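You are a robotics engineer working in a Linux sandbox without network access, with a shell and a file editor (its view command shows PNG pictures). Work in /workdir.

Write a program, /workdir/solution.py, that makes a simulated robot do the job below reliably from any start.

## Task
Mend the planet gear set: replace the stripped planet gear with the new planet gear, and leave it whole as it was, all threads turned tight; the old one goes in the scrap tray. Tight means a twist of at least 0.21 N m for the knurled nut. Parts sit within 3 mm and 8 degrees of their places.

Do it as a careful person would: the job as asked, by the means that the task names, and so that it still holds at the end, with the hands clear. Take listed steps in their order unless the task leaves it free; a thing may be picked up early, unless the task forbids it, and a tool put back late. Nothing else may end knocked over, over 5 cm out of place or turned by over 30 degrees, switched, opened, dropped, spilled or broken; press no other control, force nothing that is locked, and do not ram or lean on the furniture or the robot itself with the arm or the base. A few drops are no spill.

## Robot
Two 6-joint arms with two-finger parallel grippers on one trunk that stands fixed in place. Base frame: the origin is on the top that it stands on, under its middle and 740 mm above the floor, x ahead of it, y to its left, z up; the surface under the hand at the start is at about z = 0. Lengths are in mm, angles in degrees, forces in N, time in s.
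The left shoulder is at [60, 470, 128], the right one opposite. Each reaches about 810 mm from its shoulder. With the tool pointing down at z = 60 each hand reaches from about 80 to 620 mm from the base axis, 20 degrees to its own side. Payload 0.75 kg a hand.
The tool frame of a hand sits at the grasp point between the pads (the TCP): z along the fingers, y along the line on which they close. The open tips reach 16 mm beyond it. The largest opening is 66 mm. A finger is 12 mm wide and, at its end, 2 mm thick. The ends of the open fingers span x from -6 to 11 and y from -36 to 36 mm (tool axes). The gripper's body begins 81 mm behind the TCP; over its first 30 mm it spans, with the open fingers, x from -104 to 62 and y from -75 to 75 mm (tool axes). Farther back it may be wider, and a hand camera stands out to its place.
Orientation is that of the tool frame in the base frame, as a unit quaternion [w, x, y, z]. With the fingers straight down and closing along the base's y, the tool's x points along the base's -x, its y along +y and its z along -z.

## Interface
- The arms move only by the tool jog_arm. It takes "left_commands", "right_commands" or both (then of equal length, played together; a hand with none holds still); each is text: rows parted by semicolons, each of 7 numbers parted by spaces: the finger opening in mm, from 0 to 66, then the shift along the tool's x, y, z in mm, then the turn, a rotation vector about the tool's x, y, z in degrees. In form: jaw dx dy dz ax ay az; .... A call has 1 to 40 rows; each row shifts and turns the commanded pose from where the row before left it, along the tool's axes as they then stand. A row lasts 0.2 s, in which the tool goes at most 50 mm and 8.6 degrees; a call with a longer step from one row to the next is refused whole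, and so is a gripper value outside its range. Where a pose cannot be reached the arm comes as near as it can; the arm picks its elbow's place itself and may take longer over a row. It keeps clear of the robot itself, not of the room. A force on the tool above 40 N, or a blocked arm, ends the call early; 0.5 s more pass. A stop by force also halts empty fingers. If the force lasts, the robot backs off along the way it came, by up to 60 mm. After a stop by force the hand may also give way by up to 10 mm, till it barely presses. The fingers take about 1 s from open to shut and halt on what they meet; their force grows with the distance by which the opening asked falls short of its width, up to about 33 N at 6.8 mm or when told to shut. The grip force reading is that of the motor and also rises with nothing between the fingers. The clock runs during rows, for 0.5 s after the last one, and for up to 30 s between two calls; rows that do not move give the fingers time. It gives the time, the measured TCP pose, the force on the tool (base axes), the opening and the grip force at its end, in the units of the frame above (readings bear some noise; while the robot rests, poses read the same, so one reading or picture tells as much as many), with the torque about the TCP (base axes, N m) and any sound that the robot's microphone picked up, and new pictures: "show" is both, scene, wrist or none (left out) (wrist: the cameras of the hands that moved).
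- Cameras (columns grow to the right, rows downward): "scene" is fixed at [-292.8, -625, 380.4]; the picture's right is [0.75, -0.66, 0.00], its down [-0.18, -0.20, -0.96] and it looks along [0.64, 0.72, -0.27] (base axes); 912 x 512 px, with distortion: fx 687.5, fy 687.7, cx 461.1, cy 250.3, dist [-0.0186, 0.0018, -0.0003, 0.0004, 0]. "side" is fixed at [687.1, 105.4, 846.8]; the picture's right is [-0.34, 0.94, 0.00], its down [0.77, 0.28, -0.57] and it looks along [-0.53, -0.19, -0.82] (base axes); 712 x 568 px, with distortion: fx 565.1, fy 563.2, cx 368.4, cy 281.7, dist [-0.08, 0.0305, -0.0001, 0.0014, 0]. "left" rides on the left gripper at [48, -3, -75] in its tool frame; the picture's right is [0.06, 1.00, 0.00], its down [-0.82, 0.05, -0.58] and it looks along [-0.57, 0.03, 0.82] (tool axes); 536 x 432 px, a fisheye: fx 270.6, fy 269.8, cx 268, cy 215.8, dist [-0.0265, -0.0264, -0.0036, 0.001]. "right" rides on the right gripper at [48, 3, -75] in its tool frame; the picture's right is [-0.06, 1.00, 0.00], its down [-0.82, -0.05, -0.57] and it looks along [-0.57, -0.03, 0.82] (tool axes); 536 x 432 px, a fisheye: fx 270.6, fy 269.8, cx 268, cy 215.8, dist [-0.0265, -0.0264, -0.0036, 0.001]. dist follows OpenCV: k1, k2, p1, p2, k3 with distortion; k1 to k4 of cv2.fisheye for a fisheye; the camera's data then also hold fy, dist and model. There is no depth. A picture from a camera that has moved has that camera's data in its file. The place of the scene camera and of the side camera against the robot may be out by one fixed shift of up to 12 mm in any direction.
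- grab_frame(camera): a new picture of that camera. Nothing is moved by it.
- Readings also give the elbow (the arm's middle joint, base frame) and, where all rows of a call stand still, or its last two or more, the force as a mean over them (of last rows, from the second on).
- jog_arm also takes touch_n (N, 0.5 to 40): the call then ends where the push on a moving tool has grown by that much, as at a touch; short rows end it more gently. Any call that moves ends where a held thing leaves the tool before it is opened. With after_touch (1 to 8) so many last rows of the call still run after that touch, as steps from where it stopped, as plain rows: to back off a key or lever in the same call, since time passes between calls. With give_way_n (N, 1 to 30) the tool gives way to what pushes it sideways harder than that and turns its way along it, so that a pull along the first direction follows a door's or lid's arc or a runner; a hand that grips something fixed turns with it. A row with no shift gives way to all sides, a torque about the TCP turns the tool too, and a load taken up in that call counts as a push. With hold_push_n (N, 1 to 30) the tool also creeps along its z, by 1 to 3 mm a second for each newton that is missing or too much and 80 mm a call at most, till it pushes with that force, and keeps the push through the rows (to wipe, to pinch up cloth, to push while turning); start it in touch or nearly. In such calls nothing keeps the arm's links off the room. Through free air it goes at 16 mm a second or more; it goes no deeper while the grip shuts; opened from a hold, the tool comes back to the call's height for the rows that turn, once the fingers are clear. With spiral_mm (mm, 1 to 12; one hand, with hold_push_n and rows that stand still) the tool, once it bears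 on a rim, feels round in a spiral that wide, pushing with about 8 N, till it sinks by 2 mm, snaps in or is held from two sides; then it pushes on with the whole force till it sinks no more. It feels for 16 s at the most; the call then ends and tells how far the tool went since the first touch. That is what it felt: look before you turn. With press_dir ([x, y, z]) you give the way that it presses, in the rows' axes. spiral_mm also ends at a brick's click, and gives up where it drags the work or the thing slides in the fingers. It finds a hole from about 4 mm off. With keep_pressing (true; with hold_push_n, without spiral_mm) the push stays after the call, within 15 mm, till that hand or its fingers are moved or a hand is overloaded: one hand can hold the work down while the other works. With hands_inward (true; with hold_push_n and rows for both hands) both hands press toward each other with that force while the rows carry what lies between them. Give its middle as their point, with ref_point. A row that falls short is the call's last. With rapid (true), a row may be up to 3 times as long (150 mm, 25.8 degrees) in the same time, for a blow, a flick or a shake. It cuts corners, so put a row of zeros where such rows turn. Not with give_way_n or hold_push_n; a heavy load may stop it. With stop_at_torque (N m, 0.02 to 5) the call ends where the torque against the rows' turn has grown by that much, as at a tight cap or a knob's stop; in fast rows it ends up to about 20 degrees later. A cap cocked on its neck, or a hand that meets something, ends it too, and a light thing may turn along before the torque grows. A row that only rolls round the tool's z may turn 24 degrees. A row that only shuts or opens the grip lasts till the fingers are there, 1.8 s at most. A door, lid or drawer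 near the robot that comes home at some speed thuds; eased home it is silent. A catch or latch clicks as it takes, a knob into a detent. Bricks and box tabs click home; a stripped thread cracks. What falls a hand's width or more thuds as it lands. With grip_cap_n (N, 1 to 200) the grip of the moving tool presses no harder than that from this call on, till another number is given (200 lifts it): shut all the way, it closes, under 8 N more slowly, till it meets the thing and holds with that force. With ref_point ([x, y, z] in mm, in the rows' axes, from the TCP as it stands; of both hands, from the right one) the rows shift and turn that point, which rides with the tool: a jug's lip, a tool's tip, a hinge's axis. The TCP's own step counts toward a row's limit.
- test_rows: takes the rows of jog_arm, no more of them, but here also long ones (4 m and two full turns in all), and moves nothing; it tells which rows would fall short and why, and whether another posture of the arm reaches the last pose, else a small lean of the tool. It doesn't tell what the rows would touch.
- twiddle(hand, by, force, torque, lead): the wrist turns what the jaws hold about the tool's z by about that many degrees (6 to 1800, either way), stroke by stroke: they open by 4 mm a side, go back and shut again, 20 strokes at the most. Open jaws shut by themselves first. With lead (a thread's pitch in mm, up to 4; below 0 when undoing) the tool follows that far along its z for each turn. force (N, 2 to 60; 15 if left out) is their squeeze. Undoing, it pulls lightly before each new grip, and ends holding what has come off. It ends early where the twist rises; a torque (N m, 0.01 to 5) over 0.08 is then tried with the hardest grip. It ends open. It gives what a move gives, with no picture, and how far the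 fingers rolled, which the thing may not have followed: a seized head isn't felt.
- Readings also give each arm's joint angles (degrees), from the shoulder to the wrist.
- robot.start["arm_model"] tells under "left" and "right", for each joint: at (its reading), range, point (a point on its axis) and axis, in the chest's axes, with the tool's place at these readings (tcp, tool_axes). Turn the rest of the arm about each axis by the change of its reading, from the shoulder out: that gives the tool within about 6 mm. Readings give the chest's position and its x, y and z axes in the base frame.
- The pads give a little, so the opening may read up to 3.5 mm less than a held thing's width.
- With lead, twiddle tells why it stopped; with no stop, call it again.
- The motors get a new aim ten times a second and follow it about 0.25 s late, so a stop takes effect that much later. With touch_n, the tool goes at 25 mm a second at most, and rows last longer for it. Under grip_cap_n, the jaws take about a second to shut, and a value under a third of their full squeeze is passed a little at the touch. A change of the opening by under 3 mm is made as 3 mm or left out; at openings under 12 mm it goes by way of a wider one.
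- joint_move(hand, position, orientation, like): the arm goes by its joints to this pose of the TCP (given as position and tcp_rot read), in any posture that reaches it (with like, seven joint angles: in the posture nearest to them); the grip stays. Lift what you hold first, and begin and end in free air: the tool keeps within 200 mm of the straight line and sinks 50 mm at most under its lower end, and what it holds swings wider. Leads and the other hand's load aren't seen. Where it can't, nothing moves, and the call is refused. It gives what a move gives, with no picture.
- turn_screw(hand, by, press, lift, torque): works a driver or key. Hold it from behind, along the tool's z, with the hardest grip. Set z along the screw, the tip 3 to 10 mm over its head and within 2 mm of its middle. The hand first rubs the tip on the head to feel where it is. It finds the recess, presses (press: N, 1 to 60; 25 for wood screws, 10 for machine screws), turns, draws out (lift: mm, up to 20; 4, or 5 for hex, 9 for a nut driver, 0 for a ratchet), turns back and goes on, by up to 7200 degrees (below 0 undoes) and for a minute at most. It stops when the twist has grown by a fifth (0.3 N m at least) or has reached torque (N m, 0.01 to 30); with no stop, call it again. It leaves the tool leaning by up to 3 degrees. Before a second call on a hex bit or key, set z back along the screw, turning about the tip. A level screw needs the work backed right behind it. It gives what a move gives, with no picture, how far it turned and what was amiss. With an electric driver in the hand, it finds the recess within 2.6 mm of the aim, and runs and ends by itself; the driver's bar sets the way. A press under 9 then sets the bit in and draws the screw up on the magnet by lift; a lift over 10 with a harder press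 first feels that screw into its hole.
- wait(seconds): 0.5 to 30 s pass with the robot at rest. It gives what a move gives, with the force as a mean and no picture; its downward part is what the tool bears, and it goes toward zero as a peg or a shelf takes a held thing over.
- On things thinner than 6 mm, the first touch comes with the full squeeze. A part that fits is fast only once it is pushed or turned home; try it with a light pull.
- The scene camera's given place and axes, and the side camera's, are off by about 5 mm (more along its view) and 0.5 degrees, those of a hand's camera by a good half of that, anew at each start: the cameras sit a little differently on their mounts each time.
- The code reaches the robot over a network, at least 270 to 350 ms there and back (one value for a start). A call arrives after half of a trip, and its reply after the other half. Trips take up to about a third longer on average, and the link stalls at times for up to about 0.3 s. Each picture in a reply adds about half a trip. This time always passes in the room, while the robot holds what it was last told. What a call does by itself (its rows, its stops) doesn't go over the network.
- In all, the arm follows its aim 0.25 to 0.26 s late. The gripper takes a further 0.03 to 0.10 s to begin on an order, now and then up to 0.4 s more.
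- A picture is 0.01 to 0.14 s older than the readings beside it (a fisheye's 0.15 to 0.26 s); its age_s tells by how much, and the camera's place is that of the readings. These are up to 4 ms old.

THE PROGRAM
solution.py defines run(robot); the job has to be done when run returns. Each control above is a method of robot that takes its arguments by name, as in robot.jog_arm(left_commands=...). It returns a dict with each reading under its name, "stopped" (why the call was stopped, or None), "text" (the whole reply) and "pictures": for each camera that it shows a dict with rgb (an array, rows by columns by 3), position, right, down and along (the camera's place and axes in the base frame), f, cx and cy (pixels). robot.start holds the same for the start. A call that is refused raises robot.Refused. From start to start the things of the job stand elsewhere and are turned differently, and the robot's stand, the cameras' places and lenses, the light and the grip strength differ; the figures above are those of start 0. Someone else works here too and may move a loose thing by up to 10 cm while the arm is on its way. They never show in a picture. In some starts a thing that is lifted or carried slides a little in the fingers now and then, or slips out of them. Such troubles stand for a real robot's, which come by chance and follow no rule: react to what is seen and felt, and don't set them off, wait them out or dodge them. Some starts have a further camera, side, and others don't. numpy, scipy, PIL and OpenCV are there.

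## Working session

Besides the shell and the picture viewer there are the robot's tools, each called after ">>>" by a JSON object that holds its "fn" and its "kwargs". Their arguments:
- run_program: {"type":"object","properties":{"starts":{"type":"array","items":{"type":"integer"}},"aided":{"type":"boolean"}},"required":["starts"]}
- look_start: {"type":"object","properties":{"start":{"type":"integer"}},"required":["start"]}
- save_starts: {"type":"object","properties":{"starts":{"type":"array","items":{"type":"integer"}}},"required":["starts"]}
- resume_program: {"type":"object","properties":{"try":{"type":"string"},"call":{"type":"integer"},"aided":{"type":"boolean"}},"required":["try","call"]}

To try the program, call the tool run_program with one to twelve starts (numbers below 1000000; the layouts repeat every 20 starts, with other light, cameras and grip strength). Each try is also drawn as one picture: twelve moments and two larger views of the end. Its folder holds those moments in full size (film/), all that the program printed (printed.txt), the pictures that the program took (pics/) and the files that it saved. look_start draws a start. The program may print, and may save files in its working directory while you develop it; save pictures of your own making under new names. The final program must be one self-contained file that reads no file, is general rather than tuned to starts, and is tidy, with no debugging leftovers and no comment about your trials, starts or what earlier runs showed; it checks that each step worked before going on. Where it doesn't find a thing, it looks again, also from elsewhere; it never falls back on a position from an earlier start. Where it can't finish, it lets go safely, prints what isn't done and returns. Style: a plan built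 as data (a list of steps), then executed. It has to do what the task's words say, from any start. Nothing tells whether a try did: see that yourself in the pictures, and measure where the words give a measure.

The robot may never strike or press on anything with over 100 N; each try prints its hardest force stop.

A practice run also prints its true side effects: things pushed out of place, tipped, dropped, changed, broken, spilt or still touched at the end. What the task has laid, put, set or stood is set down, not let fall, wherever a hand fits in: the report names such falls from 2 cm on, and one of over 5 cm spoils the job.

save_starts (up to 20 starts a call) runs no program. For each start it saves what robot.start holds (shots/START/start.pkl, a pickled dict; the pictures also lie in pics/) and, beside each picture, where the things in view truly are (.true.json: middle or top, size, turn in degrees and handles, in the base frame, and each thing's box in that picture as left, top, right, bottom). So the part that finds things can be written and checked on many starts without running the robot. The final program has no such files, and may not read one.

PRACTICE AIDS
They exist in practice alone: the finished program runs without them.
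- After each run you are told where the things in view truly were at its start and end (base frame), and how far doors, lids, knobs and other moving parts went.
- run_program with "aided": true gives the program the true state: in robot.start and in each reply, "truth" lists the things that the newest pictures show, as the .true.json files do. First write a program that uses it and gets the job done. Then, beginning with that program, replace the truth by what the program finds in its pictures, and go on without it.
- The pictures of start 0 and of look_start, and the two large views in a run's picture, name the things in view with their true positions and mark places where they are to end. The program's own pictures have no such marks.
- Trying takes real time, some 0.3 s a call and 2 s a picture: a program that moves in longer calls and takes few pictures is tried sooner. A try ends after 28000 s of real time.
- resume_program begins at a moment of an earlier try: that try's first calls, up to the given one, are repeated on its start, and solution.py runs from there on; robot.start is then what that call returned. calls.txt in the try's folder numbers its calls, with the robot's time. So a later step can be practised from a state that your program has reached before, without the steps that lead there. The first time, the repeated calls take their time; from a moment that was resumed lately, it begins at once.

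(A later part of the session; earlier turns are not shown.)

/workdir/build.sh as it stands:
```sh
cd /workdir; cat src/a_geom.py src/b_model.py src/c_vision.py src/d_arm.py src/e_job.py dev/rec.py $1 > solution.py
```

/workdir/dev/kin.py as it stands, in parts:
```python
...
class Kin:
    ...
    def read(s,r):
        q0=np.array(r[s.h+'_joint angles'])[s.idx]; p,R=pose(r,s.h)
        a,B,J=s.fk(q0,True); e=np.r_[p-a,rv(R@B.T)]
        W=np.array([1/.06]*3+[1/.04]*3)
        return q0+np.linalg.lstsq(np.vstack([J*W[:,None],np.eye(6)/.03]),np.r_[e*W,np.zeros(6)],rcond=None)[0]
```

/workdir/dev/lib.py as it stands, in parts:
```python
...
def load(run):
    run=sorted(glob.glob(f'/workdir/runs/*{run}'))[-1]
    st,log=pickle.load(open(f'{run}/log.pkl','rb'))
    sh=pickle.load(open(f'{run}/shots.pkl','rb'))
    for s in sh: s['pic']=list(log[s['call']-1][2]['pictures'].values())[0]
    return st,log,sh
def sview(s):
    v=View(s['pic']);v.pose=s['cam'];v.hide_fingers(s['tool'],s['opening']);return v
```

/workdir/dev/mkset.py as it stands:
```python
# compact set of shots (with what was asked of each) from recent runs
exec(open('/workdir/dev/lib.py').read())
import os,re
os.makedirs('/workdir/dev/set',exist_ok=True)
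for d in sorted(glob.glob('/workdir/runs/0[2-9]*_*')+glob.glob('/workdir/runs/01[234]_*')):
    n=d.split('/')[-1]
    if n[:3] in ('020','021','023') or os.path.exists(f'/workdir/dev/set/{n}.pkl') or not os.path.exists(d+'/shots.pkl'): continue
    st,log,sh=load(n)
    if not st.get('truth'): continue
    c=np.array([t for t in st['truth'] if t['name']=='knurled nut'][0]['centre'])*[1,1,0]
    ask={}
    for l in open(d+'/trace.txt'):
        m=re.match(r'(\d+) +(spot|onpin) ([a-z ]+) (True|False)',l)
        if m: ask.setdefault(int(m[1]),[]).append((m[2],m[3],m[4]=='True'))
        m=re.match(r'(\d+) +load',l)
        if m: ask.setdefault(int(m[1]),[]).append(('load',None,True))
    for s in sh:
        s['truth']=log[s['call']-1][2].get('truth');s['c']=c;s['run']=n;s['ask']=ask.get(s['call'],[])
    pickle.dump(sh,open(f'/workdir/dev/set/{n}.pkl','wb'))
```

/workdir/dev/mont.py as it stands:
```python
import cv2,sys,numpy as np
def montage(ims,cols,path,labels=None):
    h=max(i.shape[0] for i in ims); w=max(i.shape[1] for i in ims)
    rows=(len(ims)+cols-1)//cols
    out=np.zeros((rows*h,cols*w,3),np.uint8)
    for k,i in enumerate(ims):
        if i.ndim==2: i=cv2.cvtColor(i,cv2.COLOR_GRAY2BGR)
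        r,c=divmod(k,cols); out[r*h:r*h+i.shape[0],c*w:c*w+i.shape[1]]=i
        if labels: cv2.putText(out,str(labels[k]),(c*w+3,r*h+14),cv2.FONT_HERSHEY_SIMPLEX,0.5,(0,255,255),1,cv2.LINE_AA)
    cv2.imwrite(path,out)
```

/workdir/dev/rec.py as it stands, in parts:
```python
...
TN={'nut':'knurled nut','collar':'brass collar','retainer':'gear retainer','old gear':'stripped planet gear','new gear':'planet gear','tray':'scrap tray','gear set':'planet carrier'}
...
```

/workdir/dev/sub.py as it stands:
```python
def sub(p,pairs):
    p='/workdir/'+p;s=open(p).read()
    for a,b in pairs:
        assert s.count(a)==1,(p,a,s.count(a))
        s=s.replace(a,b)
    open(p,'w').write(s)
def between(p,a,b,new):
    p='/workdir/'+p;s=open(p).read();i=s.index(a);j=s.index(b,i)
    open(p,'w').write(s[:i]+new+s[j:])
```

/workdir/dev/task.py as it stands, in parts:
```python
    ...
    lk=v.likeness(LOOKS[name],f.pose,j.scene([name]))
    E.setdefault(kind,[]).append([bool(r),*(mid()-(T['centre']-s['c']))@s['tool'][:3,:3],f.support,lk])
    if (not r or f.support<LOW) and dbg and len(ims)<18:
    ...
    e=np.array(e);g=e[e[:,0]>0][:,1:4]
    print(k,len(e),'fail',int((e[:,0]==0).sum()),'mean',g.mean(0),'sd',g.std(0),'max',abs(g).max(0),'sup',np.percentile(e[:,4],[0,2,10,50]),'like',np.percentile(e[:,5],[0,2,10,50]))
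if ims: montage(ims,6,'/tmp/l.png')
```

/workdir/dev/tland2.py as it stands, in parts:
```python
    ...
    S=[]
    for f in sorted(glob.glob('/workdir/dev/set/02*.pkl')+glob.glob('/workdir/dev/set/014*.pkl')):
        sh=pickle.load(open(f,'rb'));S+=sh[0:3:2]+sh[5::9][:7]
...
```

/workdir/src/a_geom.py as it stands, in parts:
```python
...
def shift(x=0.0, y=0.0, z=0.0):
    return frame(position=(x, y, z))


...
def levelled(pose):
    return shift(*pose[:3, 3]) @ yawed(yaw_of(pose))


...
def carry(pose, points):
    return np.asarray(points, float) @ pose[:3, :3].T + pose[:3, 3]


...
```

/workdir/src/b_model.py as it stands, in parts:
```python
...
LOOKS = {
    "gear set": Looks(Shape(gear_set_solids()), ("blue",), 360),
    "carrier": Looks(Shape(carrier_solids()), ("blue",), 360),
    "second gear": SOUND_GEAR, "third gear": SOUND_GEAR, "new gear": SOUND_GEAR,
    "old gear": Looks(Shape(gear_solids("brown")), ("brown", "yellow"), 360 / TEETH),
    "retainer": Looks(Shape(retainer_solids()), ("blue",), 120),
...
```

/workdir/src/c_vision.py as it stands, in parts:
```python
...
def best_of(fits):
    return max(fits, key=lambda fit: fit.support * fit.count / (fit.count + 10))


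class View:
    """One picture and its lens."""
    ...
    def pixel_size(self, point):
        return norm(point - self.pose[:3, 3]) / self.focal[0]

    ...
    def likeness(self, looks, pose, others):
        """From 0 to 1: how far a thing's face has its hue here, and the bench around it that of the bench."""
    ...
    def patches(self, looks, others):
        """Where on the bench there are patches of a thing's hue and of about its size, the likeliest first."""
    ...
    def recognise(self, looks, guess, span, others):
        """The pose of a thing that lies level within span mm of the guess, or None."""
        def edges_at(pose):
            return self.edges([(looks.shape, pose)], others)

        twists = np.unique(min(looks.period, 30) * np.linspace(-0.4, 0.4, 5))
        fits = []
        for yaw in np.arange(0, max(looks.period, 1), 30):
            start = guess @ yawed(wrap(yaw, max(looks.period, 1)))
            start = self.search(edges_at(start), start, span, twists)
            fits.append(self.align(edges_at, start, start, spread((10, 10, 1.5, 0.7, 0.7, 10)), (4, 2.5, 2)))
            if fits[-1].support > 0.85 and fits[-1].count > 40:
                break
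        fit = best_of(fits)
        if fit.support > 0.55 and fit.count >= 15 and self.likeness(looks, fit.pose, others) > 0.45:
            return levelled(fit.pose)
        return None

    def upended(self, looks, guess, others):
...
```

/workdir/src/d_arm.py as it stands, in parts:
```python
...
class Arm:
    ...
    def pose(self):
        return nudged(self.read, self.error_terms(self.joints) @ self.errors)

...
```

>>> {"fn": "run_program", "kwargs": {"starts": [139,140,141,142,143,144,146,152,153,154,156,158], "aided": true}}

```text
start 139: the program ran to its end; ended at 66 s after 18 calls; force stops 0; side effects: none; picture: runs/027_start139/film.png
truly, at the start (base frame, mm): planet gear middle [184.0, -80.0, 53.0], turned -90.0 degrees; planet gear middle [133.0, -51.0, 53.0], turned -90.0 degrees; planet gear middle [277.0, -253.0, 7.0], turned 21.0 degrees; gear retainer middle [158.0, -80.0, 67.0], turned -90.0 degrees; brass collar middle [150.0, -80.0, 78.0], turned -90.0 degrees; knurled nut middle [150.0, -80.0, 89.0], turned -90.0 degrees; stripped planet gear middle [133.0, -109.0, 53.0], turned -90.0 degrees; scrap scrap tray top [130.0, 150.0, 4.0], turned -90.0 degrees; planet carrier middle [150.0, -80.0, 55.0], turned -90.0 degrees; leaflet middle [443.0, -140.0, 133.0], turned -85.0 degrees; scrap tray middle [130.0, 150.0, 18.0], turned -90.0 degrees
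truly, at the end (base frame, mm): planet gear middle [184.0, -80.0, 53.0], turned -90.0 degrees; planet gear middle [133.0, -51.0, 53.0], turned -90.0 degrees; planet gear middle [277.0, -253.0, 7.0], turned 21.0 degrees; gear retainer middle [158.0, -80.0, 67.0], turned -90.0 degrees; brass collar middle [150.0, -80.0, 78.0], turned -90.0 degrees; knurled nut middle [150.0, -80.0, 89.0], turned -90.0 degrees; stripped planet gear middle [133.0, -109.0, 53.0], turned -90.0 degrees; scrap scrap tray top [130.0, 150.0, 4.0], turned -90.0 degrees; scrap tray middle [130.0, 150.0, 18.0], turned -90.0 degrees; planet carrier middle [150.0, -80.0, 55.0], turned -90.0 degrees; leaflet middle [443.0, -140.0, 133.0], turned -85.0 degrees
cams ['scene', 'right', 'left']
The gear set is mended.
{'carrier': ([175.0, -90.0, 0.0], 5), 'old gear': ([161.0, -120.0, 46.0], 5), 'tray': ([136.0, 133.0, 0.0], 5), 'new gear': ([317.0, -251.0, 0.0], -6)}

start 140: the program ran to its end; ended at 51 s after 16 calls; force stops 0; side effects: none; picture: runs/027_start140/film.png
truly, at the start (base frame, mm): planet gear middle [334.0, -80.0, 53.0], turned -90.0 degrees; planet gear middle [283.0, -51.0, 53.0], turned -90.0 degrees; planet gear middle [134.0, -170.0, 7.0], turned 123.0 degrees; gear retainer middle [308.0, -80.0, 67.0], turned -90.0 degrees; brass collar middle [300.0, -80.0, 78.0], turned -90.0 degrees; knurled nut middle [300.0, -80.0, 89.0], turned -90.0 degrees; stripped planet gear middle [283.0, -109.0, 53.0], turned -90.0 degrees; scrap scrap tray top [280.0, 150.0, 4.0], turned -90.0 degrees; planet carrier middle [300.0, -80.0, 55.0], turned -90.0 degrees; scrap tray middle [280.0, 150.0, 18.0], turned -90.0 degrees; leaflet middle [590.0, 0.0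, 133.0], turned -82.0 degrees
truly, at the end (base frame, mm): planet gear middle [334.0, -80.0, 53.0], turned -90.0 degrees; planet gear middle [283.0, -51.0, 53.0], turned -90.0 degrees; planet gear middle [134.0, -170.0, 7.0], turned 123.0 degrees; gear retainer middle [308.0, -80.0, 67.0], turned -90.0 degrees; brass collar middle [300.0, -80.0, 78.0], turned -90.0 degrees; knurled nut middle [300.0, -80.0, 89.0], turned -90.0 degrees; stripped planet gear middle [283.0, -109.0, 53.0], turned -90.0 degrees; scrap scrap tray top [280.0, 150.0, 4.0], turned -90.0 degrees; scrap tray middle [280.0, 150.0, 18.0], turned -90.0 degrees; planet carrier middle [300.0, -80.0, 55.0], turned -90.0 degrees
cams ['scene', 'right', 'left']
The gear set is mended.
{'carrier': ([307.0, -77.0, 0.0], 0), 'old gear': ([290.0, -106.0, 46.0], 0), 'tray': ([287.0, 150.0, 0.0], 0), 'new gear': ([141.0, -165.0, 1.0], -3)}

start 141: the program ran to its end; ended at 51 s after 16 calls; force stops 0; side effects: none; picture: runs/027_start141/film.png
truly, at the start (base frame, mm): planet gear middle [334.0, -80.0, 53.0], turned -90.0 degrees; planet gear middle [283.0, -51.0, 53.0], turned -90.0 degrees; planet gear middle [118.0, -125.0, 7.0], turned 105.0 degrees; gear retainer middle [308.0, -80.0, 67.0], turned -90.0 degrees; brass collar middle [300.0, -80.0, 78.0], turned -90.0 degrees; knurled nut middle [300.0, -80.0, 89.0], turned -90.0 degrees; stripped planet gear middle [283.0, -110.0, 53.0], turned -90.0 degrees; scrap scrap tray top [280.0, 150.0, 4.0], turned -90.0 degrees; leaflet middle [479.0, -208.0, 133.0], turned -92.0 degrees; scrap tray middle [280.0, 150.0, 18.0], turned -90.0 degrees; planet carrier middle [300.0, -80.0, 55.0], turned -90.0 degrees
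truly, at the end (base frame, mm): planet gear middle [334.0, -80.0, 53.0], turned -90.0 degrees; planet gear middle [283.0, -51.0, 53.0], turned -90.0 degrees; planet gear middle [118.0, -125.0, 7.0], turned 105.0 degrees; gear retainer middle [308.0, -80.0, 67.0], turned -90.0 degrees; brass collar middle [300.0, -80.0, 78.0], turned -90.0 degrees; knurled nut middle [300.0, -80.0, 89.0], turned -90.0 degrees; stripped planet gear middle [283.0, -110.0, 53.0], turned -90.0 degrees; scrap scrap tray top [280.0, 150.0, 4.0], turned -90.0 degrees; scrap tray middle [280.0, 150.0, 18.0], turned -90.0 degrees; leaflet middle [479.0, -208.0, 133.0], turned -92.0 degrees; planet carrier middle [300.0, -80.0, 55.0], turned -90.0 degrees
cams ['scene', 'right', 'left']
The gear set is mended.
{'carrier': ([292.0, -93.0, 0.0], -1), 'old gear': ([275.0, -122.0, 46.0], -1), 'tray': ([274.0, 135.0, 0.0], 0), 'new gear': ([109.0, -136.0, 0.0], 1)}

start 142: the program ran to its end; ended at 69 s after 19 calls; force stops 0; side effects: none; picture: runs/027_start142/film.png
truly, at the start (base frame, mm): planet gear middle [184.0, 20.0, 53.0], turned -90.0 degrees; planet gear middle [133.0, 49.0, 53.0], turned -90.0 degrees; planet gear middle [101.0, -199.0, 7.0], turned -79.0 degrees; gear retainer middle [159.0, 20.0, 67.0], turned -90.0 degrees; brass collar middle [150.0, 20.0, 78.0], turned -90.0 degrees; knurled nut middle [150.0, 20.0, 89.0], turned -90.0 degrees; stripped planet gear middle [133.0, -9.0, 53.0], turned -90.0 degrees; scrap scrap tray top [130.0, 250.0, 4.0], turned -90.0 degrees; leaflet middle [392.0, 66.0, 133.0], turned -92.0 degrees; planet carrier middle [150.0, 20.0, 55.0], turned -90.0 degrees; scrap tray middle [130.0, 250.0, 18.0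], turned -90.0 degrees
truly, at the end (base frame, mm): planet gear middle [184.0, 20.0, 53.0], turned -90.0 degrees; planet gear middle [133.0, 49.0, 53.0], turned -90.0 degrees; planet gear middle [101.0, -199.0, 7.0], turned -79.0 degrees; gear retainer middle [159.0, 20.0, 67.0], turned -90.0 degrees; brass collar middle [150.0, 20.0, 78.0], turned -90.0 degrees; knurled nut middle [150.0, 20.0, 89.0], turned -90.0 degrees; stripped planet gear middle [133.0, -9.0, 53.0], turned -90.0 degrees; scrap scrap tray top [130.0, 250.0, 4.0], turned -90.0 degrees; scrap tray middle [130.0, 250.0, 18.0], turned -90.0 degrees; leaflet middle [392.0, 66.0, 133.0], turned -92.0 degrees; planet carrier middle [150.0, 20.0, 55.0], turned -90.0 degrees
cams ['right', 'left']
The gear set is mended.
{'carrier': ([153.0, 29.0, 0.0], 0), 'old gear': ([136.0, -0.0, 46.0], 0), 'tray': ([132.0, 252.0, 0.0], 0), 'new gear': ([106.0, -189.0, 0.0], -6)}

start 143: the program ran to its end; ended at 66 s after 17 calls; force stops 0; side effects: none; picture: runs/027_start143/film.png
truly, at the start (base frame, mm): planet gear middle [184.0, -30.0, 53.0], turned -90.0 degrees; planet gear middle [133.0, -1.0, 53.0], turned -90.0 degrees; planet gear middle [255.0, -15.0, 7.0], turned 180.0 degrees; gear retainer middle [158.0, -30.0, 67.0], turned -90.0 degrees; brass collar middle [150.0, -30.0, 78.0], turned -90.0 degrees; knurled nut middle [150.0, -30.0, 89.0], turned -90.0 degrees; stripped planet gear middle [133.0, -59.0, 53.0], turned -90.0 degrees; scrap scrap tray top [130.0, 200.0, 4.0], turned -90.0 degrees; leaflet middle [447.0, 52.0, 133.0], turned -80.0 degrees; planet carrier middle [150.0, -30.0, 55.0], turned -90.0 degrees; scrap tray middle [130.0, 200.0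, 18.0], turned -90.0 degrees
truly, at the end (base frame, mm): planet gear middle [184.0, -30.0, 53.0], turned -90.0 degrees; planet gear middle [133.0, -1.0, 53.0], turned -90.0 degrees; planet gear middle [255.0, -15.0, 7.0], turned 180.0 degrees; gear retainer middle [158.0, -30.0, 67.0], turned -90.0 degrees; brass collar middle [150.0, -30.0, 78.0], turned -90.0 degrees; knurled nut middle [150.0, -30.0, 89.0], turned -90.0 degrees; stripped planet gear middle [133.0, -59.0, 53.0], turned -90.0 degrees; scrap scrap tray top [130.0, 200.0, 4.0], turned -90.0 degrees; scrap tray middle [130.0, 200.0, 18.0], turned -90.0 degrees; planet carrier middle [150.0, -30.0, 55.0], turned -90.0 degrees; leaflet middle [447.0, 52.0, 133.0], turned -80.0 degrees
cams ['right', 'left']
The gear set is mended.
{'carrier': ([154.0, -50.0, 0.0], 2), 'old gear': ([138.0, -80.0, 46.0], 2), 'tray': ([124.0, 172.0, 0.0], 5), 'new gear': ([257.0, -31.0, 1.0], 7)}

start 144: the program ran to its end; ended at 60 s after 17 calls; force stops 0; side effects: none; picture: runs/027_start144/film.png
truly, at the start (base frame, mm): planet gear middle [384.0, -30.0, 53.0], turned -90.0 degrees; planet gear middle [333.0, -1.0, 53.0], turned -90.0 degrees; planet gear middle [356.0, -227.0, 7.0], turned 71.0 degrees; gear retainer middle [358.0, -30.0, 67.0], turned -90.0 degrees; brass collar middle [350.0, -30.0, 78.0], turned -90.0 degrees; knurled nut middle [350.0, -30.0, 89.0], turned -90.0 degrees; stripped planet gear middle [333.0, -59.0, 53.0], turned -90.0 degrees; scrap scrap tray top [330.0, 200.0, 4.0], turned -90.0 degrees; planet carrier middle [350.0, -30.0, 55.0], turned -90.0 degrees; scrap tray middle [330.0, 200.0, 18.0], turned -90.0 degrees; leaflet middle [586.0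, -61.0, 133.0], turned -93.0 degrees
truly, at the end (base frame, mm): planet gear middle [384.0, -30.0, 53.0], turned -90.0 degrees; planet gear middle [333.0, -1.0, 53.0], turned -90.0 degrees; planet gear middle [356.0, -227.0, 7.0], turned 71.0 degrees; gear retainer middle [358.0, -30.0, 67.0], turned -90.0 degrees; brass collar middle [350.0, -30.0, 78.0], turned -90.0 degrees; knurled nut middle [350.0, -30.0, 89.0], turned -90.0 degrees; stripped planet gear middle [333.0, -59.0, 53.0], turned -90.0 degrees; scrap scrap tray top [330.0, 200.0, 4.0], turned -90.0 degrees; scrap tray middle [330.0, 200.0, 18.0], turned -90.0 degrees; planet carrier middle [350.0, -30.0, 55.0], turned -90.0 degrees
cams ['right', 'left']
The gear set is mended.
{'carrier': ([357.0, -29.0, 0.0], -4), 'old gear': ([338.0, -57.0, 46.0], -4), 'tray': ([351.0, 192.0, 0.0], -5), 'new gear': ([350.0, -226.0, 0.0], 0)}

start 146: the program ran to its end; ended at 58 s after 17 calls; force stops 0; side effects: none; picture: runs/027_start146/film.png
truly, at the start (base frame, mm): planet gear middle [184.0, 20.0, 53.0], turned -90.0 degrees; planet gear middle [133.0, 49.0, 53.0], turned -90.0 degrees; planet gear middle [258.0, -247.0, 7.0], turned 96.0 degrees; gear retainer middle [159.0, 20.0, 67.0], turned -90.0 degrees; brass collar middle [150.0, 20.0, 78.0], turned -90.0 degrees; knurled nut middle [150.0, 20.0, 89.0], turned -90.0 degrees; stripped planet gear middle [133.0, -9.0, 53.0], turned -90.0 degrees; scrap scrap tray top [130.0, 250.0, 4.0], turned -90.0 degrees; leaflet middle [353.0, 97.0, 133.0], turned -82.0 degrees; planet carrier middle [150.0, 20.0, 55.0], turned -90.0 degrees; scrap tray middle [130.0, 250.0, 18.0], turned -90.0 degrees
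truly, at the end (base frame, mm): planet gear middle [184.0, 20.0, 53.0], turned -90.0 degrees; planet gear middle [133.0, 49.0, 53.0], turned -90.0 degrees; planet gear middle [258.0, -247.0, 7.0], turned 96.0 degrees; gear retainer middle [159.0, 20.0, 67.0], turned -90.0 degrees; brass collar middle [150.0, 20.0, 78.0], turned -90.0 degrees; knurled nut middle [150.0, 20.0, 89.0], turned -90.0 degrees; stripped planet gear middle [133.0, -9.0, 53.0], turned -90.0 degrees; scrap scrap tray top [130.0, 250.0, 4.0], turned -90.0 degrees; scrap tray middle [130.0, 250.0, 18.0], turned -90.0 degrees; leaflet middle [353.0, 97.0, 133.0], turned -82.0 degrees; planet carrier middle [150.0, 20.0, 55.0], turned -90.0 degrees
cams ['scene', 'right', 'left']
The gear set is mended.
{'carrier': ([162.0, 11.0, 0.0], 0), 'old gear': ([145.0, -19.0, 46.0], 0), 'tray': ([142.0, 236.0, 0.0], 0), 'new gear': ([272.0, -257.0, -0.0], -5)}

start 152: the program ran to its end; ended at 48 s after 16 calls; force stops 0; side effects: none; picture: runs/027_start152/film.png
truly, at the start (base frame, mm): planet gear middle [284.0, -130.0, 53.0], turned -90.0 degrees; planet gear middle [233.0, -101.0, 53.0], turned -90.0 degrees; planet gear middle [377.0, -55.0, 7.0], turned -69.0 degrees; gear retainer middle [258.0, -130.0, 67.0], turned -90.0 degrees; brass collar middle [250.0, -130.0, 78.0], turned -90.0 degrees; knurled nut middle [250.0, -130.0, 89.0], turned -90.0 degrees; stripped planet gear middle [233.0, -159.0, 53.0], turned -90.0 degrees; scrap scrap tray top [230.0, 100.0, 4.0], turned -90.0 degrees; scrap tray middle [230.0, 100.0, 18.0], turned -90.0 degrees; planet carrier middle [250.0, -130.0, 55.0], turned -90.0 degrees; leaflet middle [554.0, -80.0, 133.0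], turned -83.0 degrees
truly, at the end (base frame, mm): planet gear middle [284.0, -130.0, 53.0], turned -90.0 degrees; planet gear middle [233.0, -101.0, 53.0], turned -90.0 degrees; planet gear middle [377.0, -55.0, 7.0], turned -69.0 degrees; gear retainer middle [258.0, -130.0, 67.0], turned -90.0 degrees; brass collar middle [250.0, -130.0, 78.0], turned -90.0 degrees; knurled nut middle [250.0, -130.0, 89.0], turned -90.0 degrees; stripped planet gear middle [233.0, -159.0, 53.0], turned -90.0 degrees; scrap scrap tray top [230.0, 100.0, 4.0], turned -90.0 degrees; planet carrier middle [250.0, -130.0, 55.0], turned -90.0 degrees; scrap tray middle [230.0, 100.0, 18.0], turned -90.0 degrees; leaflet middle [554.0, -80.0, 133.0], turned -83.0 degrees
cams ['scene', 'right', 'left']
The gear set is mended.
{'carrier': ([262.0, -141.0, 0.0], 0), 'old gear': ([245.0, -170.0, 46.0], 0), 'tray': ([241.0, 84.0, 0.0], 0), 'new gear': ([49.0, 367.0, -0.0], -3)}

start 153: the program ran to its end; ended at 61 s after 17 calls; force stops 0; side effects: none; picture: runs/027_start153/film.png
truly, at the start (base frame, mm): planet gear middle [234.0, -30.0, 53.0], turned -90.0 degrees; planet gear middle [183.0, -1.0, 53.0], turned -90.0 degrees; planet gear middle [266.0, -191.0, 7.0], turned -92.0 degrees; gear retainer middle [208.0, -30.0, 67.0], turned -90.0 degrees; brass collar middle [200.0, -30.0, 78.0], turned -90.0 degrees; knurled nut middle [200.0, -30.0, 89.0], turned -90.0 degrees; stripped planet gear middle [183.0, -59.0, 53.0], turned -90.0 degrees; scrap scrap tray top [180.0, 200.0, 4.0], turned -90.0 degrees; planet carrier middle [200.0, -30.0, 55.0], turned -90.0 degrees; scrap tray middle [180.0, 200.0, 18.0], turned -90.0 degrees; leaflet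 middle [467.0, -111.0, 133.0], turned -86.0 degrees
truly, at the end (base frame, mm): planet gear middle [234.0, -30.0, 53.0], turned -90.0 degrees; planet gear middle [183.0, -1.0, 53.0], turned -90.0 degrees; planet gear middle [266.0, -191.0, 7.0], turned -92.0 degrees; gear retainer middle [208.0, -30.0, 67.0], turned -90.0 degrees; brass collar middle [200.0, -30.0, 78.0], turned -90.0 degrees; knurled nut middle [200.0, -30.0, 89.0], turned -90.0 degrees; stripped planet gear middle [183.0, -59.0, 53.0], turned -90.0 degrees; scrap scrap tray top [180.0, 200.0, 4.0], turned -90.0 degrees; scrap tray middle [180.0, 200.0, 18.0], turned -90.0 degrees; planet carrier middle [200.0, -30.0, 55.0], turned -90.0 degrees; leaflet middle [467.0, -111.0, 133.0], turned -86.0 degrees
cams ['right', 'left']
The gear set is mended.
{'carrier': ([211.0, -22.0, 0.0], 2), 'old gear': ([195.0, -52.0, 46.0], 2), 'tray': ([184.0, 201.0, 0.0], 0), 'new gear': ([282.0, -182.0, 0.0], 0)}

start 154: the program ran to its end; ended at 56 s after 17 calls; force stops 0; side effects: none; picture: runs/027_start154/film.png
truly, at the start (base frame, mm): planet gear middle [334.0, 20.0, 53.0], turned -90.0 degrees; planet gear middle [283.0, 49.0, 53.0], turned -90.0 degrees; planet gear middle [241.0, -248.0, 7.0], turned -58.0 degrees; gear retainer middle [309.0, 20.0, 67.0], turned -90.0 degrees; brass collar middle [300.0, 20.0, 78.0], turned -90.0 degrees; knurled nut middle [300.0, 20.0, 89.0], turned -90.0 degrees; stripped planet gear middle [283.0, -10.0, 53.0], turned -90.0 degrees; scrap scrap tray top [280.0, 250.0, 4.0], turned -90.0 degrees; scrap tray middle [280.0, 250.0, 18.0], turned -90.0 degrees; planet carrier middle [300.0, 20.0, 55.0], turned -90.0 degrees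; leaflet middle [548.0, 7.0, 133.0], turned -89.0 degrees
truly, at the end (base frame, mm): planet gear middle [334.0, 20.0, 53.0], turned -90.0 degrees; planet gear middle [283.0, 49.0, 53.0], turned -90.0 degrees; planet gear middle [241.0, -248.0, 7.0], turned -58.0 degrees; gear retainer middle [309.0, 20.0, 67.0], turned -90.0 degrees; brass collar middle [300.0, 20.0, 78.0], turned -90.0 degrees; knurled nut middle [300.0, 20.0, 89.0], turned -90.0 degrees; stripped planet gear middle [283.0, -10.0, 53.0], turned -90.0 degrees; scrap scrap tray top [280.0, 250.0, 4.0], turned -90.0 degrees; scrap tray middle [280.0, 250.0, 18.0], turned -90.0 degrees; planet carrier middle [300.0, 20.0, 55.0], turned -90.0 degrees; leaflet middle [548.0, 7.0, 133.0], turned -89.0 degrees
cams ['scene', 'right', 'left']
The gear set is mended.
{'carrier': ([298.0, 34.0, 0.0], 0), 'old gear': ([280.0, 4.0, 46.0], 0), 'tray': ([279.0, 260.0, 0.0], 0), 'new gear': ([236.0, -234.0, -0.0], 2)}

start 156: the program ran to its end; ended at 57 s after 17 calls; force stops 0; side effects: none; picture: runs/027_start156/film.png
truly, at the start (base frame, mm): planet gear middle [234.0, 20.0, 53.0], turned -90.0 degrees; planet gear middle [183.0, 49.0, 53.0], turned -90.0 degrees; planet gear middle [227.0, 129.0, 7.0], turned 64.0 degrees; gear retainer middle [208.0, 20.0, 67.0], turned -90.0 degrees; brass collar middle [200.0, 20.0, 78.0], turned -90.0 degrees; knurled nut middle [200.0, 20.0, 89.0], turned -90.0 degrees; stripped planet gear middle [183.0, -9.0, 53.0], turned -90.0 degrees; scrap scrap tray top [180.0, 250.0, 4.0], turned -90.0 degrees; scrap tray middle [180.0, 250.0, 18.0], turned -90.0 degrees
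truly, at the end (base frame, mm): planet gear middle [234.0, 20.0, 53.0], turned -90.0 degrees; planet gear middle [183.0, 49.0, 53.0], turned -90.0 degrees; planet gear middle [227.0, 129.0, 7.0], turned 64.0 degrees; gear retainer middle [208.0, 20.0, 67.0], turned -90.0 degrees; brass collar middle [200.0, 20.0, 78.0], turned -90.0 degrees; knurled nut middle [200.0, 20.0, 89.0], turned -90.0 degrees; stripped planet gear middle [183.0, -9.0, 53.0], turned -90.0 degrees; scrap scrap tray top [180.0, 250.0, 4.0], turned -90.0 degrees; scrap tray middle [180.0, 250.0, 18.0], turned -90.0 degrees; planet carrier middle [200.0, 20.0, 55.0], turned -90.0 degrees; leaflet middle [451.0, -34.0, 133.0], turned -90.0 degrees
cams ['scene', 'right', 'left']
The gear set is mended.
{'carrier': ([205.0, 21.0, 0.0], 1), 'old gear': ([188.0, -8.0, 46.0], 1), 'tray': ([184.0, 246.0, 0.0], 0), 'new gear': ([230.0, 130.0, 0.0], 2)}

start 158: the program ran to its end; ended at 59 s after 17 calls; force stops 0; side effects: none; picture: runs/027_start158/film.png
truly, at the start (base frame, mm): planet gear middle [184.0, 20.0, 53.0], turned -90.0 degrees; planet gear middle [133.0, 49.0, 53.0], turned -90.0 degrees; planet gear middle [134.0, -115.0, 7.0], turned -95.0 degrees; gear retainer middle [159.0, 20.0, 67.0], turned -90.0 degrees; brass collar middle [150.0, 20.0, 78.0], turned -90.0 degrees; knurled nut middle [150.0, 20.0, 89.0], turned -90.0 degrees; stripped planet gear middle [133.0, -9.0, 53.0], turned -90.0 degrees; scrap scrap tray top [130.0, 250.0, 4.0], turned -90.0 degrees; leaflet middle [410.0, 44.0, 133.0], turned -94.0 degrees; planet carrier middle [150.0, 20.0, 55.0], turned -90.0 degrees; scrap tray middle [130.0, 250.0, 18.0], turned -90.0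 degrees
truly, at the end (base frame, mm): planet gear middle [184.0, 20.0, 53.0], turned -90.0 degrees; planet gear middle [133.0, 49.0, 53.0], turned -90.0 degrees; planet gear middle [134.0, -115.0, 7.0], turned -95.0 degrees; gear retainer middle [159.0, 20.0, 67.0], turned -90.0 degrees; brass collar middle [150.0, 20.0, 78.0], turned -90.0 degrees; knurled nut middle [150.0, 20.0, 89.0], turned -90.0 degrees; stripped planet gear middle [133.0, -9.0, 53.0], turned -90.0 degrees; scrap scrap tray top [130.0, 250.0, 4.0], turned -90.0 degrees; scrap tray middle [130.0, 250.0, 18.0], turned -90.0 degrees; leaflet middle [410.0, 44.0, 133.0], turned -94.0 degrees; planet carrier middle [150.0, 20.0, 55.0], turned -90.0 degrees
cams ['scene', 'right', 'left']
The gear set is mended.
{'carrier': ([146.0, 11.0, 0.0], 0), 'old gear': ([129.0, -18.0, 46.0], 0), 'tray': ([129.0, 236.0, 0.0], 0), 'new gear': ([130.0, -123.0, 0.0], -5)}
```

```bash
cd /workdir && python dev/mkset.py && cat > dev/tfalse.py <<'EOF'
# true and false sightings of a loose part in overview pictures
exec(open('/workdir/dev/lib.py').read())
import os
if not os.path.exists('/workdir/dev/overset.pkl'):
    S=[]
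    for f in sorted(glob.glob('/workdir/dev/set/02*.pkl')+glob.glob('/workdir/dev/set/014*.pkl')):
        S+=[s for s in pickle.load(open(f,'rb')) if s['tool'][2,3]>150 and 'carrier' in s['poses']][1:9]
    pickle.dump(S,open('/workdir/dev/overset.pkl','wb'))
S=pickle.load(open('/workdir/dev/overset.pkl','rb'))
name=sys.argv[1].replace('_',' ');TN={'nut':'knurled nut','collar':'brass collar','retainer':'gear retainer','new gear':'planet gear','old gear':'stripped planet gear'}
_al=View.align
def al(v,*a,**k):
    f=_al(v,*a,**k);v.fits.append(f);return f
View.align=al
R=[];looks=LOOKS[name]
for s in S[::int(sys.argv[2]) if len(sys.argv)>2 else 1]:
    v=sview(s);P={n:p for n,p in s['poses'].items() if n!=name or n in s['mounted'] or n==s['load']}
    others=[(LOOKS[n].shape,p) for n,p in P.items()];solid=[(LOOKS[n].shape,p) for n,p in P.items() if n!='tray']
    T=[carry(P['carrier'],np.array(t['centre'])-s['c']) for t in s['truth'] if t['name']==TN[name] and t['centre'][2]<15]
    hit=False
    for x,y in v.patches(looks,solid):
        v.fits=[];v.recognise(looks,shift(x,y),10+.6*looks.shape.radius,others);f=best_of(v.fits)
        if f.count<10: continue
        ok=any(norm(t[:2]-f.pose[:2,3])<20 for t in T);hit|=ok
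        R.append((ok,f.support,f.count,v.likeness(looks,f.pose,others),v.pixel_size(f.pose[:3,3]),*f.pose[:2,3]))
R=np.array(R);pickle.dump(R,open(f'/tmp/false_{sys.argv[1]}.pkl','wb'))
print(name,len(S),'true',int(R[:,0].sum()));
if R[:,0].any(): print(np.percentile(R[R[:,0]>0][:,1:5],[2,10,25,50,90],axis=0))
print(R[(R[:,0]==0)&(R[:,1]>.5)&(R[:,3]>.4)&(R[:,2]>=15)][:,1:])
EOF
time python dev/tfalse.py new_gear
```

```text
new gear 426 true 293
[[  0.52  16.     0.9    1.11]
 [  0.61  49.4    0.96   1.16]
 [  0.71  96.     0.98   1.2 ]
 [  0.81 128.     0.98   1.29]
 [  0.93 154.8    0.99   1.55]]
[[   0.51   30.      0.76    1.68  -30.15  -23.6 ]
 [   0.95  163.      0.98    1.28  269.76 -189.16]
 [   0.8   138.      0.98    1.36  269.79 -190.44]
 [   0.51   22.      0.42    1.51   -8.08   14.18]
 [   0.59   20.      0.96    2.06  -59.03 -255.95]
 [   0.96   26.      0.73    2.36   39.31  387.38]
 [   0.67   16.      0.6     1.38   31.23  -21.2 ]
 [   0.78   43.      0.58    2.34  628.1   289.91]
 [   0.58   21.      0.85    1.92   29.1   379.79]
 [   0.55   23.      0.96    1.32  373.85  114.49]
 [   0.53   17.      0.71    1.91  155.53  644.  ]
 [   0.74   37.      0.65    1.93   35.16 -386.79]
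 [   0.53   16.      0.41    1.79  140.7  -430.14]
 [   0.58   19.      0.82    1.95   31.52 -372.32]
 [   0.74   29.      0.96    2.34   49.33  367.12]]
real	1m42.209s
user	1m39.661s
sys	0m2.290s
```

```bash
cd /workdir && (python dev/tfalse.py nut; python dev/tfalse.py old_gear) > /tmp/o1 & cd /workdir; (python dev/tfalse.py collar; python dev/tfalse.py retainer) ; wait; cat /tmp/o1; python -c "
exec(open('/workdir/dev/lib.py').read())
print({n:len(l.shape.points) for n,l in LOOKS.items()})"
```

```text
collar 426 true 70
[[ 0.44 10.76  0.37  1.04]
 [ 0.55 19.    0.69  1.07]
 [ 0.65 24.    0.86  1.15]
 [ 0.83 30.    0.91  1.26]
 [ 1.   43.    0.96  1.5 ]]
[[  0.95  41.     0.96   1.25 224.2  110.31]
 [  0.93  40.     0.99   1.2  223.8  110.65]
 [  1.    20.     0.97   1.14 225.14 109.47]]
retainer 426 true 37
[[  0.77  36.72   0.88   1.13]
 [  0.82  49.4    0.94   1.16]
 [  0.9  121.     0.96   1.2 ]
 [  0.94 135.     0.97   1.44]
 [  0.98 155.8    0.98   1.72]]
[[  0.68  25.     0.52   2.06 345.24 591.8 ]
 [  0.56  41.     0.42   1.95 200.18 645.45]]
nut 426 true 87
[[ 0.65 14.44  0.    1.1 ]
 [ 0.88 20.    0.94  1.13]
 [ 0.95 35.5   0.96  1.21]
 [ 1.   72.    0.99  1.28]
 [ 1.   76.    0.99  1.58]]
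[[   0.58   18.      0.94    1.59   -1.19  -37.28]
 [   0.99   67.      0.99    1.23  204.41 -140.08]
 [   0.97   31.      0.97    1.25  204.56 -140.66]
 [   0.56   28.      0.96    1.42  362.51  168.35]
 [   0.69   20.      0.97    1.8   325.83  236.27]
 [   1.     15.      0.92    1.52  481.46 -259.66]
 [   0.56   20.      0.97    1.4   318.33 -115.2 ]
 [   1.     15.      0.92    1.33  427.97 -180.18]
 [   0.54   28.      0.87    1.62  272.44 -253.07]
 [   0.65   17.      0.84    2.36   35.81  386.17]
 [   0.86   30.      0.67    2.33  626.78  287.3 ]
 [   0.62   18.      0.93    1.49  463.33  192.54]
 [   0.59   17.      0.97    1.35  129.86 -188.6 ]
 [   0.59   24.      0.98    1.65  268.66 -246.98]
 [   0.51   22.      0.97    1.2   301.24 -113.97]
 [   0.56   19.      0.97    1.33  419.09 -182.45]
 [   0.89   16.      0.96    1.27  407.53 -125.25]
 [   1.     16.      0.93    1.5   494.18 -266.96]
 [   0.52   15.      0.7     1.94   21.56 -386.14]
 [   0.67   18.      0.65    1.67  -40.62  -29.07]
 [   0.51   19.      0.97    1.65  269.32 -247.39]
 [   0.72   21.      0.62    1.68  -42.15  -28.02]
 [   0.86   18.      0.96    1.64  260.99 -251.41]
 [   0.67   20.      0.94    1.31  435.84 -179.44]
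 [   0.71   29.      0.93    1.5   358.26  156.54]
 [   0.54   19.      0.97    1.61  280.58 -255.76]
 [   0.54   19.      0.97    2.34   45.11  364.83]]
old gear 426 true 24
[[  0.55  81.22   0.88   1.1 ]
 [  0.64  91.1    0.89   1.12]
 [  0.77 127.     0.92   1.13]
 [  0.85 146.     0.94   1.16]
 [  0.91 155.7    0.97   1.56]]
[[  0.55  42.     0.53   2.37 543.39 411.53]
 [  0.64  25.     0.55   2.36 539.76 407.22]
 [  0.57  42.     0.49   2.37 544.49 411.67]
 [  0.66  46.     0.4    2.39 545.18 405.13]
 [  1.    20.     0.53   2.41 560.59 421.88]]
{'gear set': 2328, 'carrier': 1236, 'second gear': 172, 'third gear': 172, 'new gear': 172, 'old gear': 172, 'retainer': 360, 'collar': 72, 'nut': 120, 'tray': 1384}
```

```bash
cd /workdir && cat > /tmp/e.py <<'EOF'
exec(open('dev/sub.py').read())
sub('src/c_vision.py',[('''        if fit.support > 0.55 and fit.count >= 15 and self.likeness(looks, fit.pose, others) > 0.45:
            return levelled(fit.pose)
        return None
''','''        clear = fit.support > 0.55 and fit.count > min(45, len(looks.shape.points) / 3.8)
        return levelled(fit.pose) if clear and self.likeness(looks, fit.pose, others) > 0.5 else None
''')])
sub('dev/task.py',[("f.support,lk])","f.support,lk,f.count])"),("'like',np","'count',np.percentile(e[:,6],[0,2,10,50]),'like',np")])
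EOF
python /tmp/e.py; (python dev/tset.py;python dev/task.py nut) > /tmp/o1 & cd /workdir; for n in old_gear new_gear collar retainer; do echo $n; python dev/task.py $n; done | grep -v "^load\|^onpin"; wait; cat /tmp/o1
```

```text
old_gear
spot 138 fail 0 mean [ 0.63  0.21 -1.23] sd [1.4  1.22 1.16] max [4.78 4.02 4.25] sup [0.66 0.68 0.73 0.81] count [113.   116.48 124.7  139.5 ] like [0.84 0.85 0.88 0.92]
new_gear
spot 245 fail 0 mean [ 0.62 -0.01 -1.63] sd [1.11 1.22 1.21] max [6.82 4.16 9.82] sup [0.78 0.8  0.84 0.95] count [ 99. 103. 112. 141.] like [0.94 0.95 0.96 0.98]
collar
spot 221 fail 0 mean [ 0.37  0.2  -0.84] sd [0.82 0.86 0.67] max [3.47 2.84 2.64] sup [0.8  0.83 0.88 0.95] count [32. 34. 36. 39.] like [0.82 0.87 0.9  0.93]
retainer
spot 212 fail 0 mean [ 4.55  4.08 -0.85] sd [2.72 6.46 0.82] max [ 9.21 12.15  3.64] sup [0.75 0.78 0.81 0.88] count [57. 61. 65. 79.] like [0.96 0.97 0.97 0.98]
start40 side not found
side 77 [-15.21 -13.1   -0.72   0.59   0.05   0.69] [-0.02 -0.75  0.    0.83  0.28  0.83] [12.84 11.51  0.78  0.88  0.88  0.91]
onpin 1244 fail 0 mean [-0.   -0.   -0.54] sd [0.01 0.   0.38] max [0.03 0.02 1.84] sup [0.62 0.68 0.74 0.84] count [58. 63. 68. 77.] like [0.95 0.98 0.98 0.99]
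spot 245 fail 0 mean [ 0.25  0.   -0.14] sd [0.68 0.7  0.43] max [2.07 2.01 1.39] sup [0.86 0.89 0.94 0.99] count [63.  65.  68.4 73. ] like [0.98 0.98 0.99 0.99]
load 129 fail 0 mean [ 0.05 -0.34 -0.52] sd [0.52 0.38 0.45] max [1.39 1.11 1.52] sup [0.44 0.59 0.69 0.82] count [30.   41.56 50.   59.  ] like [0.86 0.97 0.98 0.99]
```

```bash
cd /workdir && cat dev/tup.py dev/tfalseup.py dev/x_drop.py | head -90
```

```text
exec(open('/workdir/dev/lib.py').read())
SET=pickle.load(open('/workdir/dev/dropset.pkl','rb'))
for run,name,T,s in SET:
    v=sview(s);L=LOOKS[name];others=[(LOOKS[n].shape,p) for n,p in s['poses'].items() if n!=name]
    out=[];t0=time.time()
    for x,y in v.patches(L,others):
        v.match=None
        f=v.recognise(L,shift(x,y),10+.6*L.shape.radius,others)
        if f is not None: out.append(f"FLAT{(f[:2,3]-T['centre'][:2]).round()}")
        if name=='retainer': continue
        p=v.upended(L,shift(x,y),others)
        if p is not None: out.append(f"UP{(carry(p,(0,0,L.shape.height/2))-T['centre'])[:2].round(1)} m{v.match:.2f}/{v.flat:.2f}")
        elif v.match: out.append(f"no d{norm(np.subtract((x,y),T['centre'][:2])):.0f} m{v.match:.2f}/{v.flat:.2f}")
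    print(run[9:],name,'t',T['tilt'],f"px{v.pixel_size(np.array(T['centre'])):.2f}",out)
exec(open('/workdir/dev/lib.py').read())
import collections
R=collections.defaultdict(list)
for d in sorted(glob.glob('/workdir/runs/022_*')):
    st,log,sh=load(d.split('/')[-1])
    for s in sh:
        v=None
        for name in ('nut','collar','new gear'):
            p=s['poses'].get(name)
            if p is None or name in s['mounted'] or s['load']==name: continue
            dist=apart(p,s['tool']);z=s['tool'][2,3]
            kind='hover' if dist<15 and 40<z<70 else 'high' if z>200 else None
            if not kind: continue
            v=v or sview(s);L=LOOKS[name];others=[(LOOKS[n].shape,q) for n,q in s['poses'].items() if n not in(name,'tray')]
            for x,y in v.patches(L,others):
                v.match=v.flat=0;v.upended(L,shift(x,y),others)
                R[name,kind,'true' if norm(p[:2,3]-(x,y))<25 else 'other'].append((v.match,v.flat))
for k,v in sorted(R.items()): print(k,len(v),' '.join('%.2f/%.2f'%x for x in sorted(v,key=lambda x:x[1]-x[0]) if x[0]>.7)[:150])

LAY=[(134,-170),(118,-125),(101,-199),(255,-15),(356,-227),(215,-110),(258,-247),(106,-149),(190,-115),(214,-192),(86,-145),(248,-127),(377,-55),(266,-191),(241,-248),(122,-190),(227,129),(122,-219),(134,-115),(277,-253)]
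def truth_of(n):
    for l in G.rec.log[::-1]:
        T=[t for t in l[2].get('truth') or [] if t['name']==TN[n]]
        if T: return T[0]
def experiment(j):
    lay=int(np.argmin(norm(np.array(LAY)-j.poses['new gear'][:2,3],axis=1)))
    order=['nut','collar','retainer','old gear']
    name=['nut','collar','nut','collar','retainer','old gear'][lay%6]
    rng=np.random.default_rng(int(abs(sum(j.robot.start['left_position']))*10))
    for n in order[:order.index(name)]: j.take_off(n)
    for k in range(4):
        j.pick_up(name,j.seats[name])
        r,a=rng.uniform(8,68),rng.uniform(0,2*np.pi)
        place=shift(r*np.cos(a),r*np.sin(a))@at_height(j.poses['carrier'],104)
        j.travel(j.placing_pose(place,j.placing_yaw(place)))
        j.arm.set_jaw(WIDE);j.load=None;j.poses[name]=j.arm.pose;j.lose(name)
        for roll in (0,120,-120): j.look_over(j.missed[name],roll)
        t=truth_of(name)
        print(name,'at',round(r),round(np.degrees(a)),'->',tr(name),'call',len(G.rec.log))
        if t['tilt']>3 or t['foot_top_z'][0]>1: break
    p=shift(*t['centre'][:2],125)
    for roll in (-120,0,120):
        g=p@yawed(j.arm.heading(p)+roll)@DOWN
        if j.arm.is_allowed(g): j.travel(g);j.look()
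PLAN=[PLAN[0],Step('drop',experiment)]
ATTEMPTS=1
```

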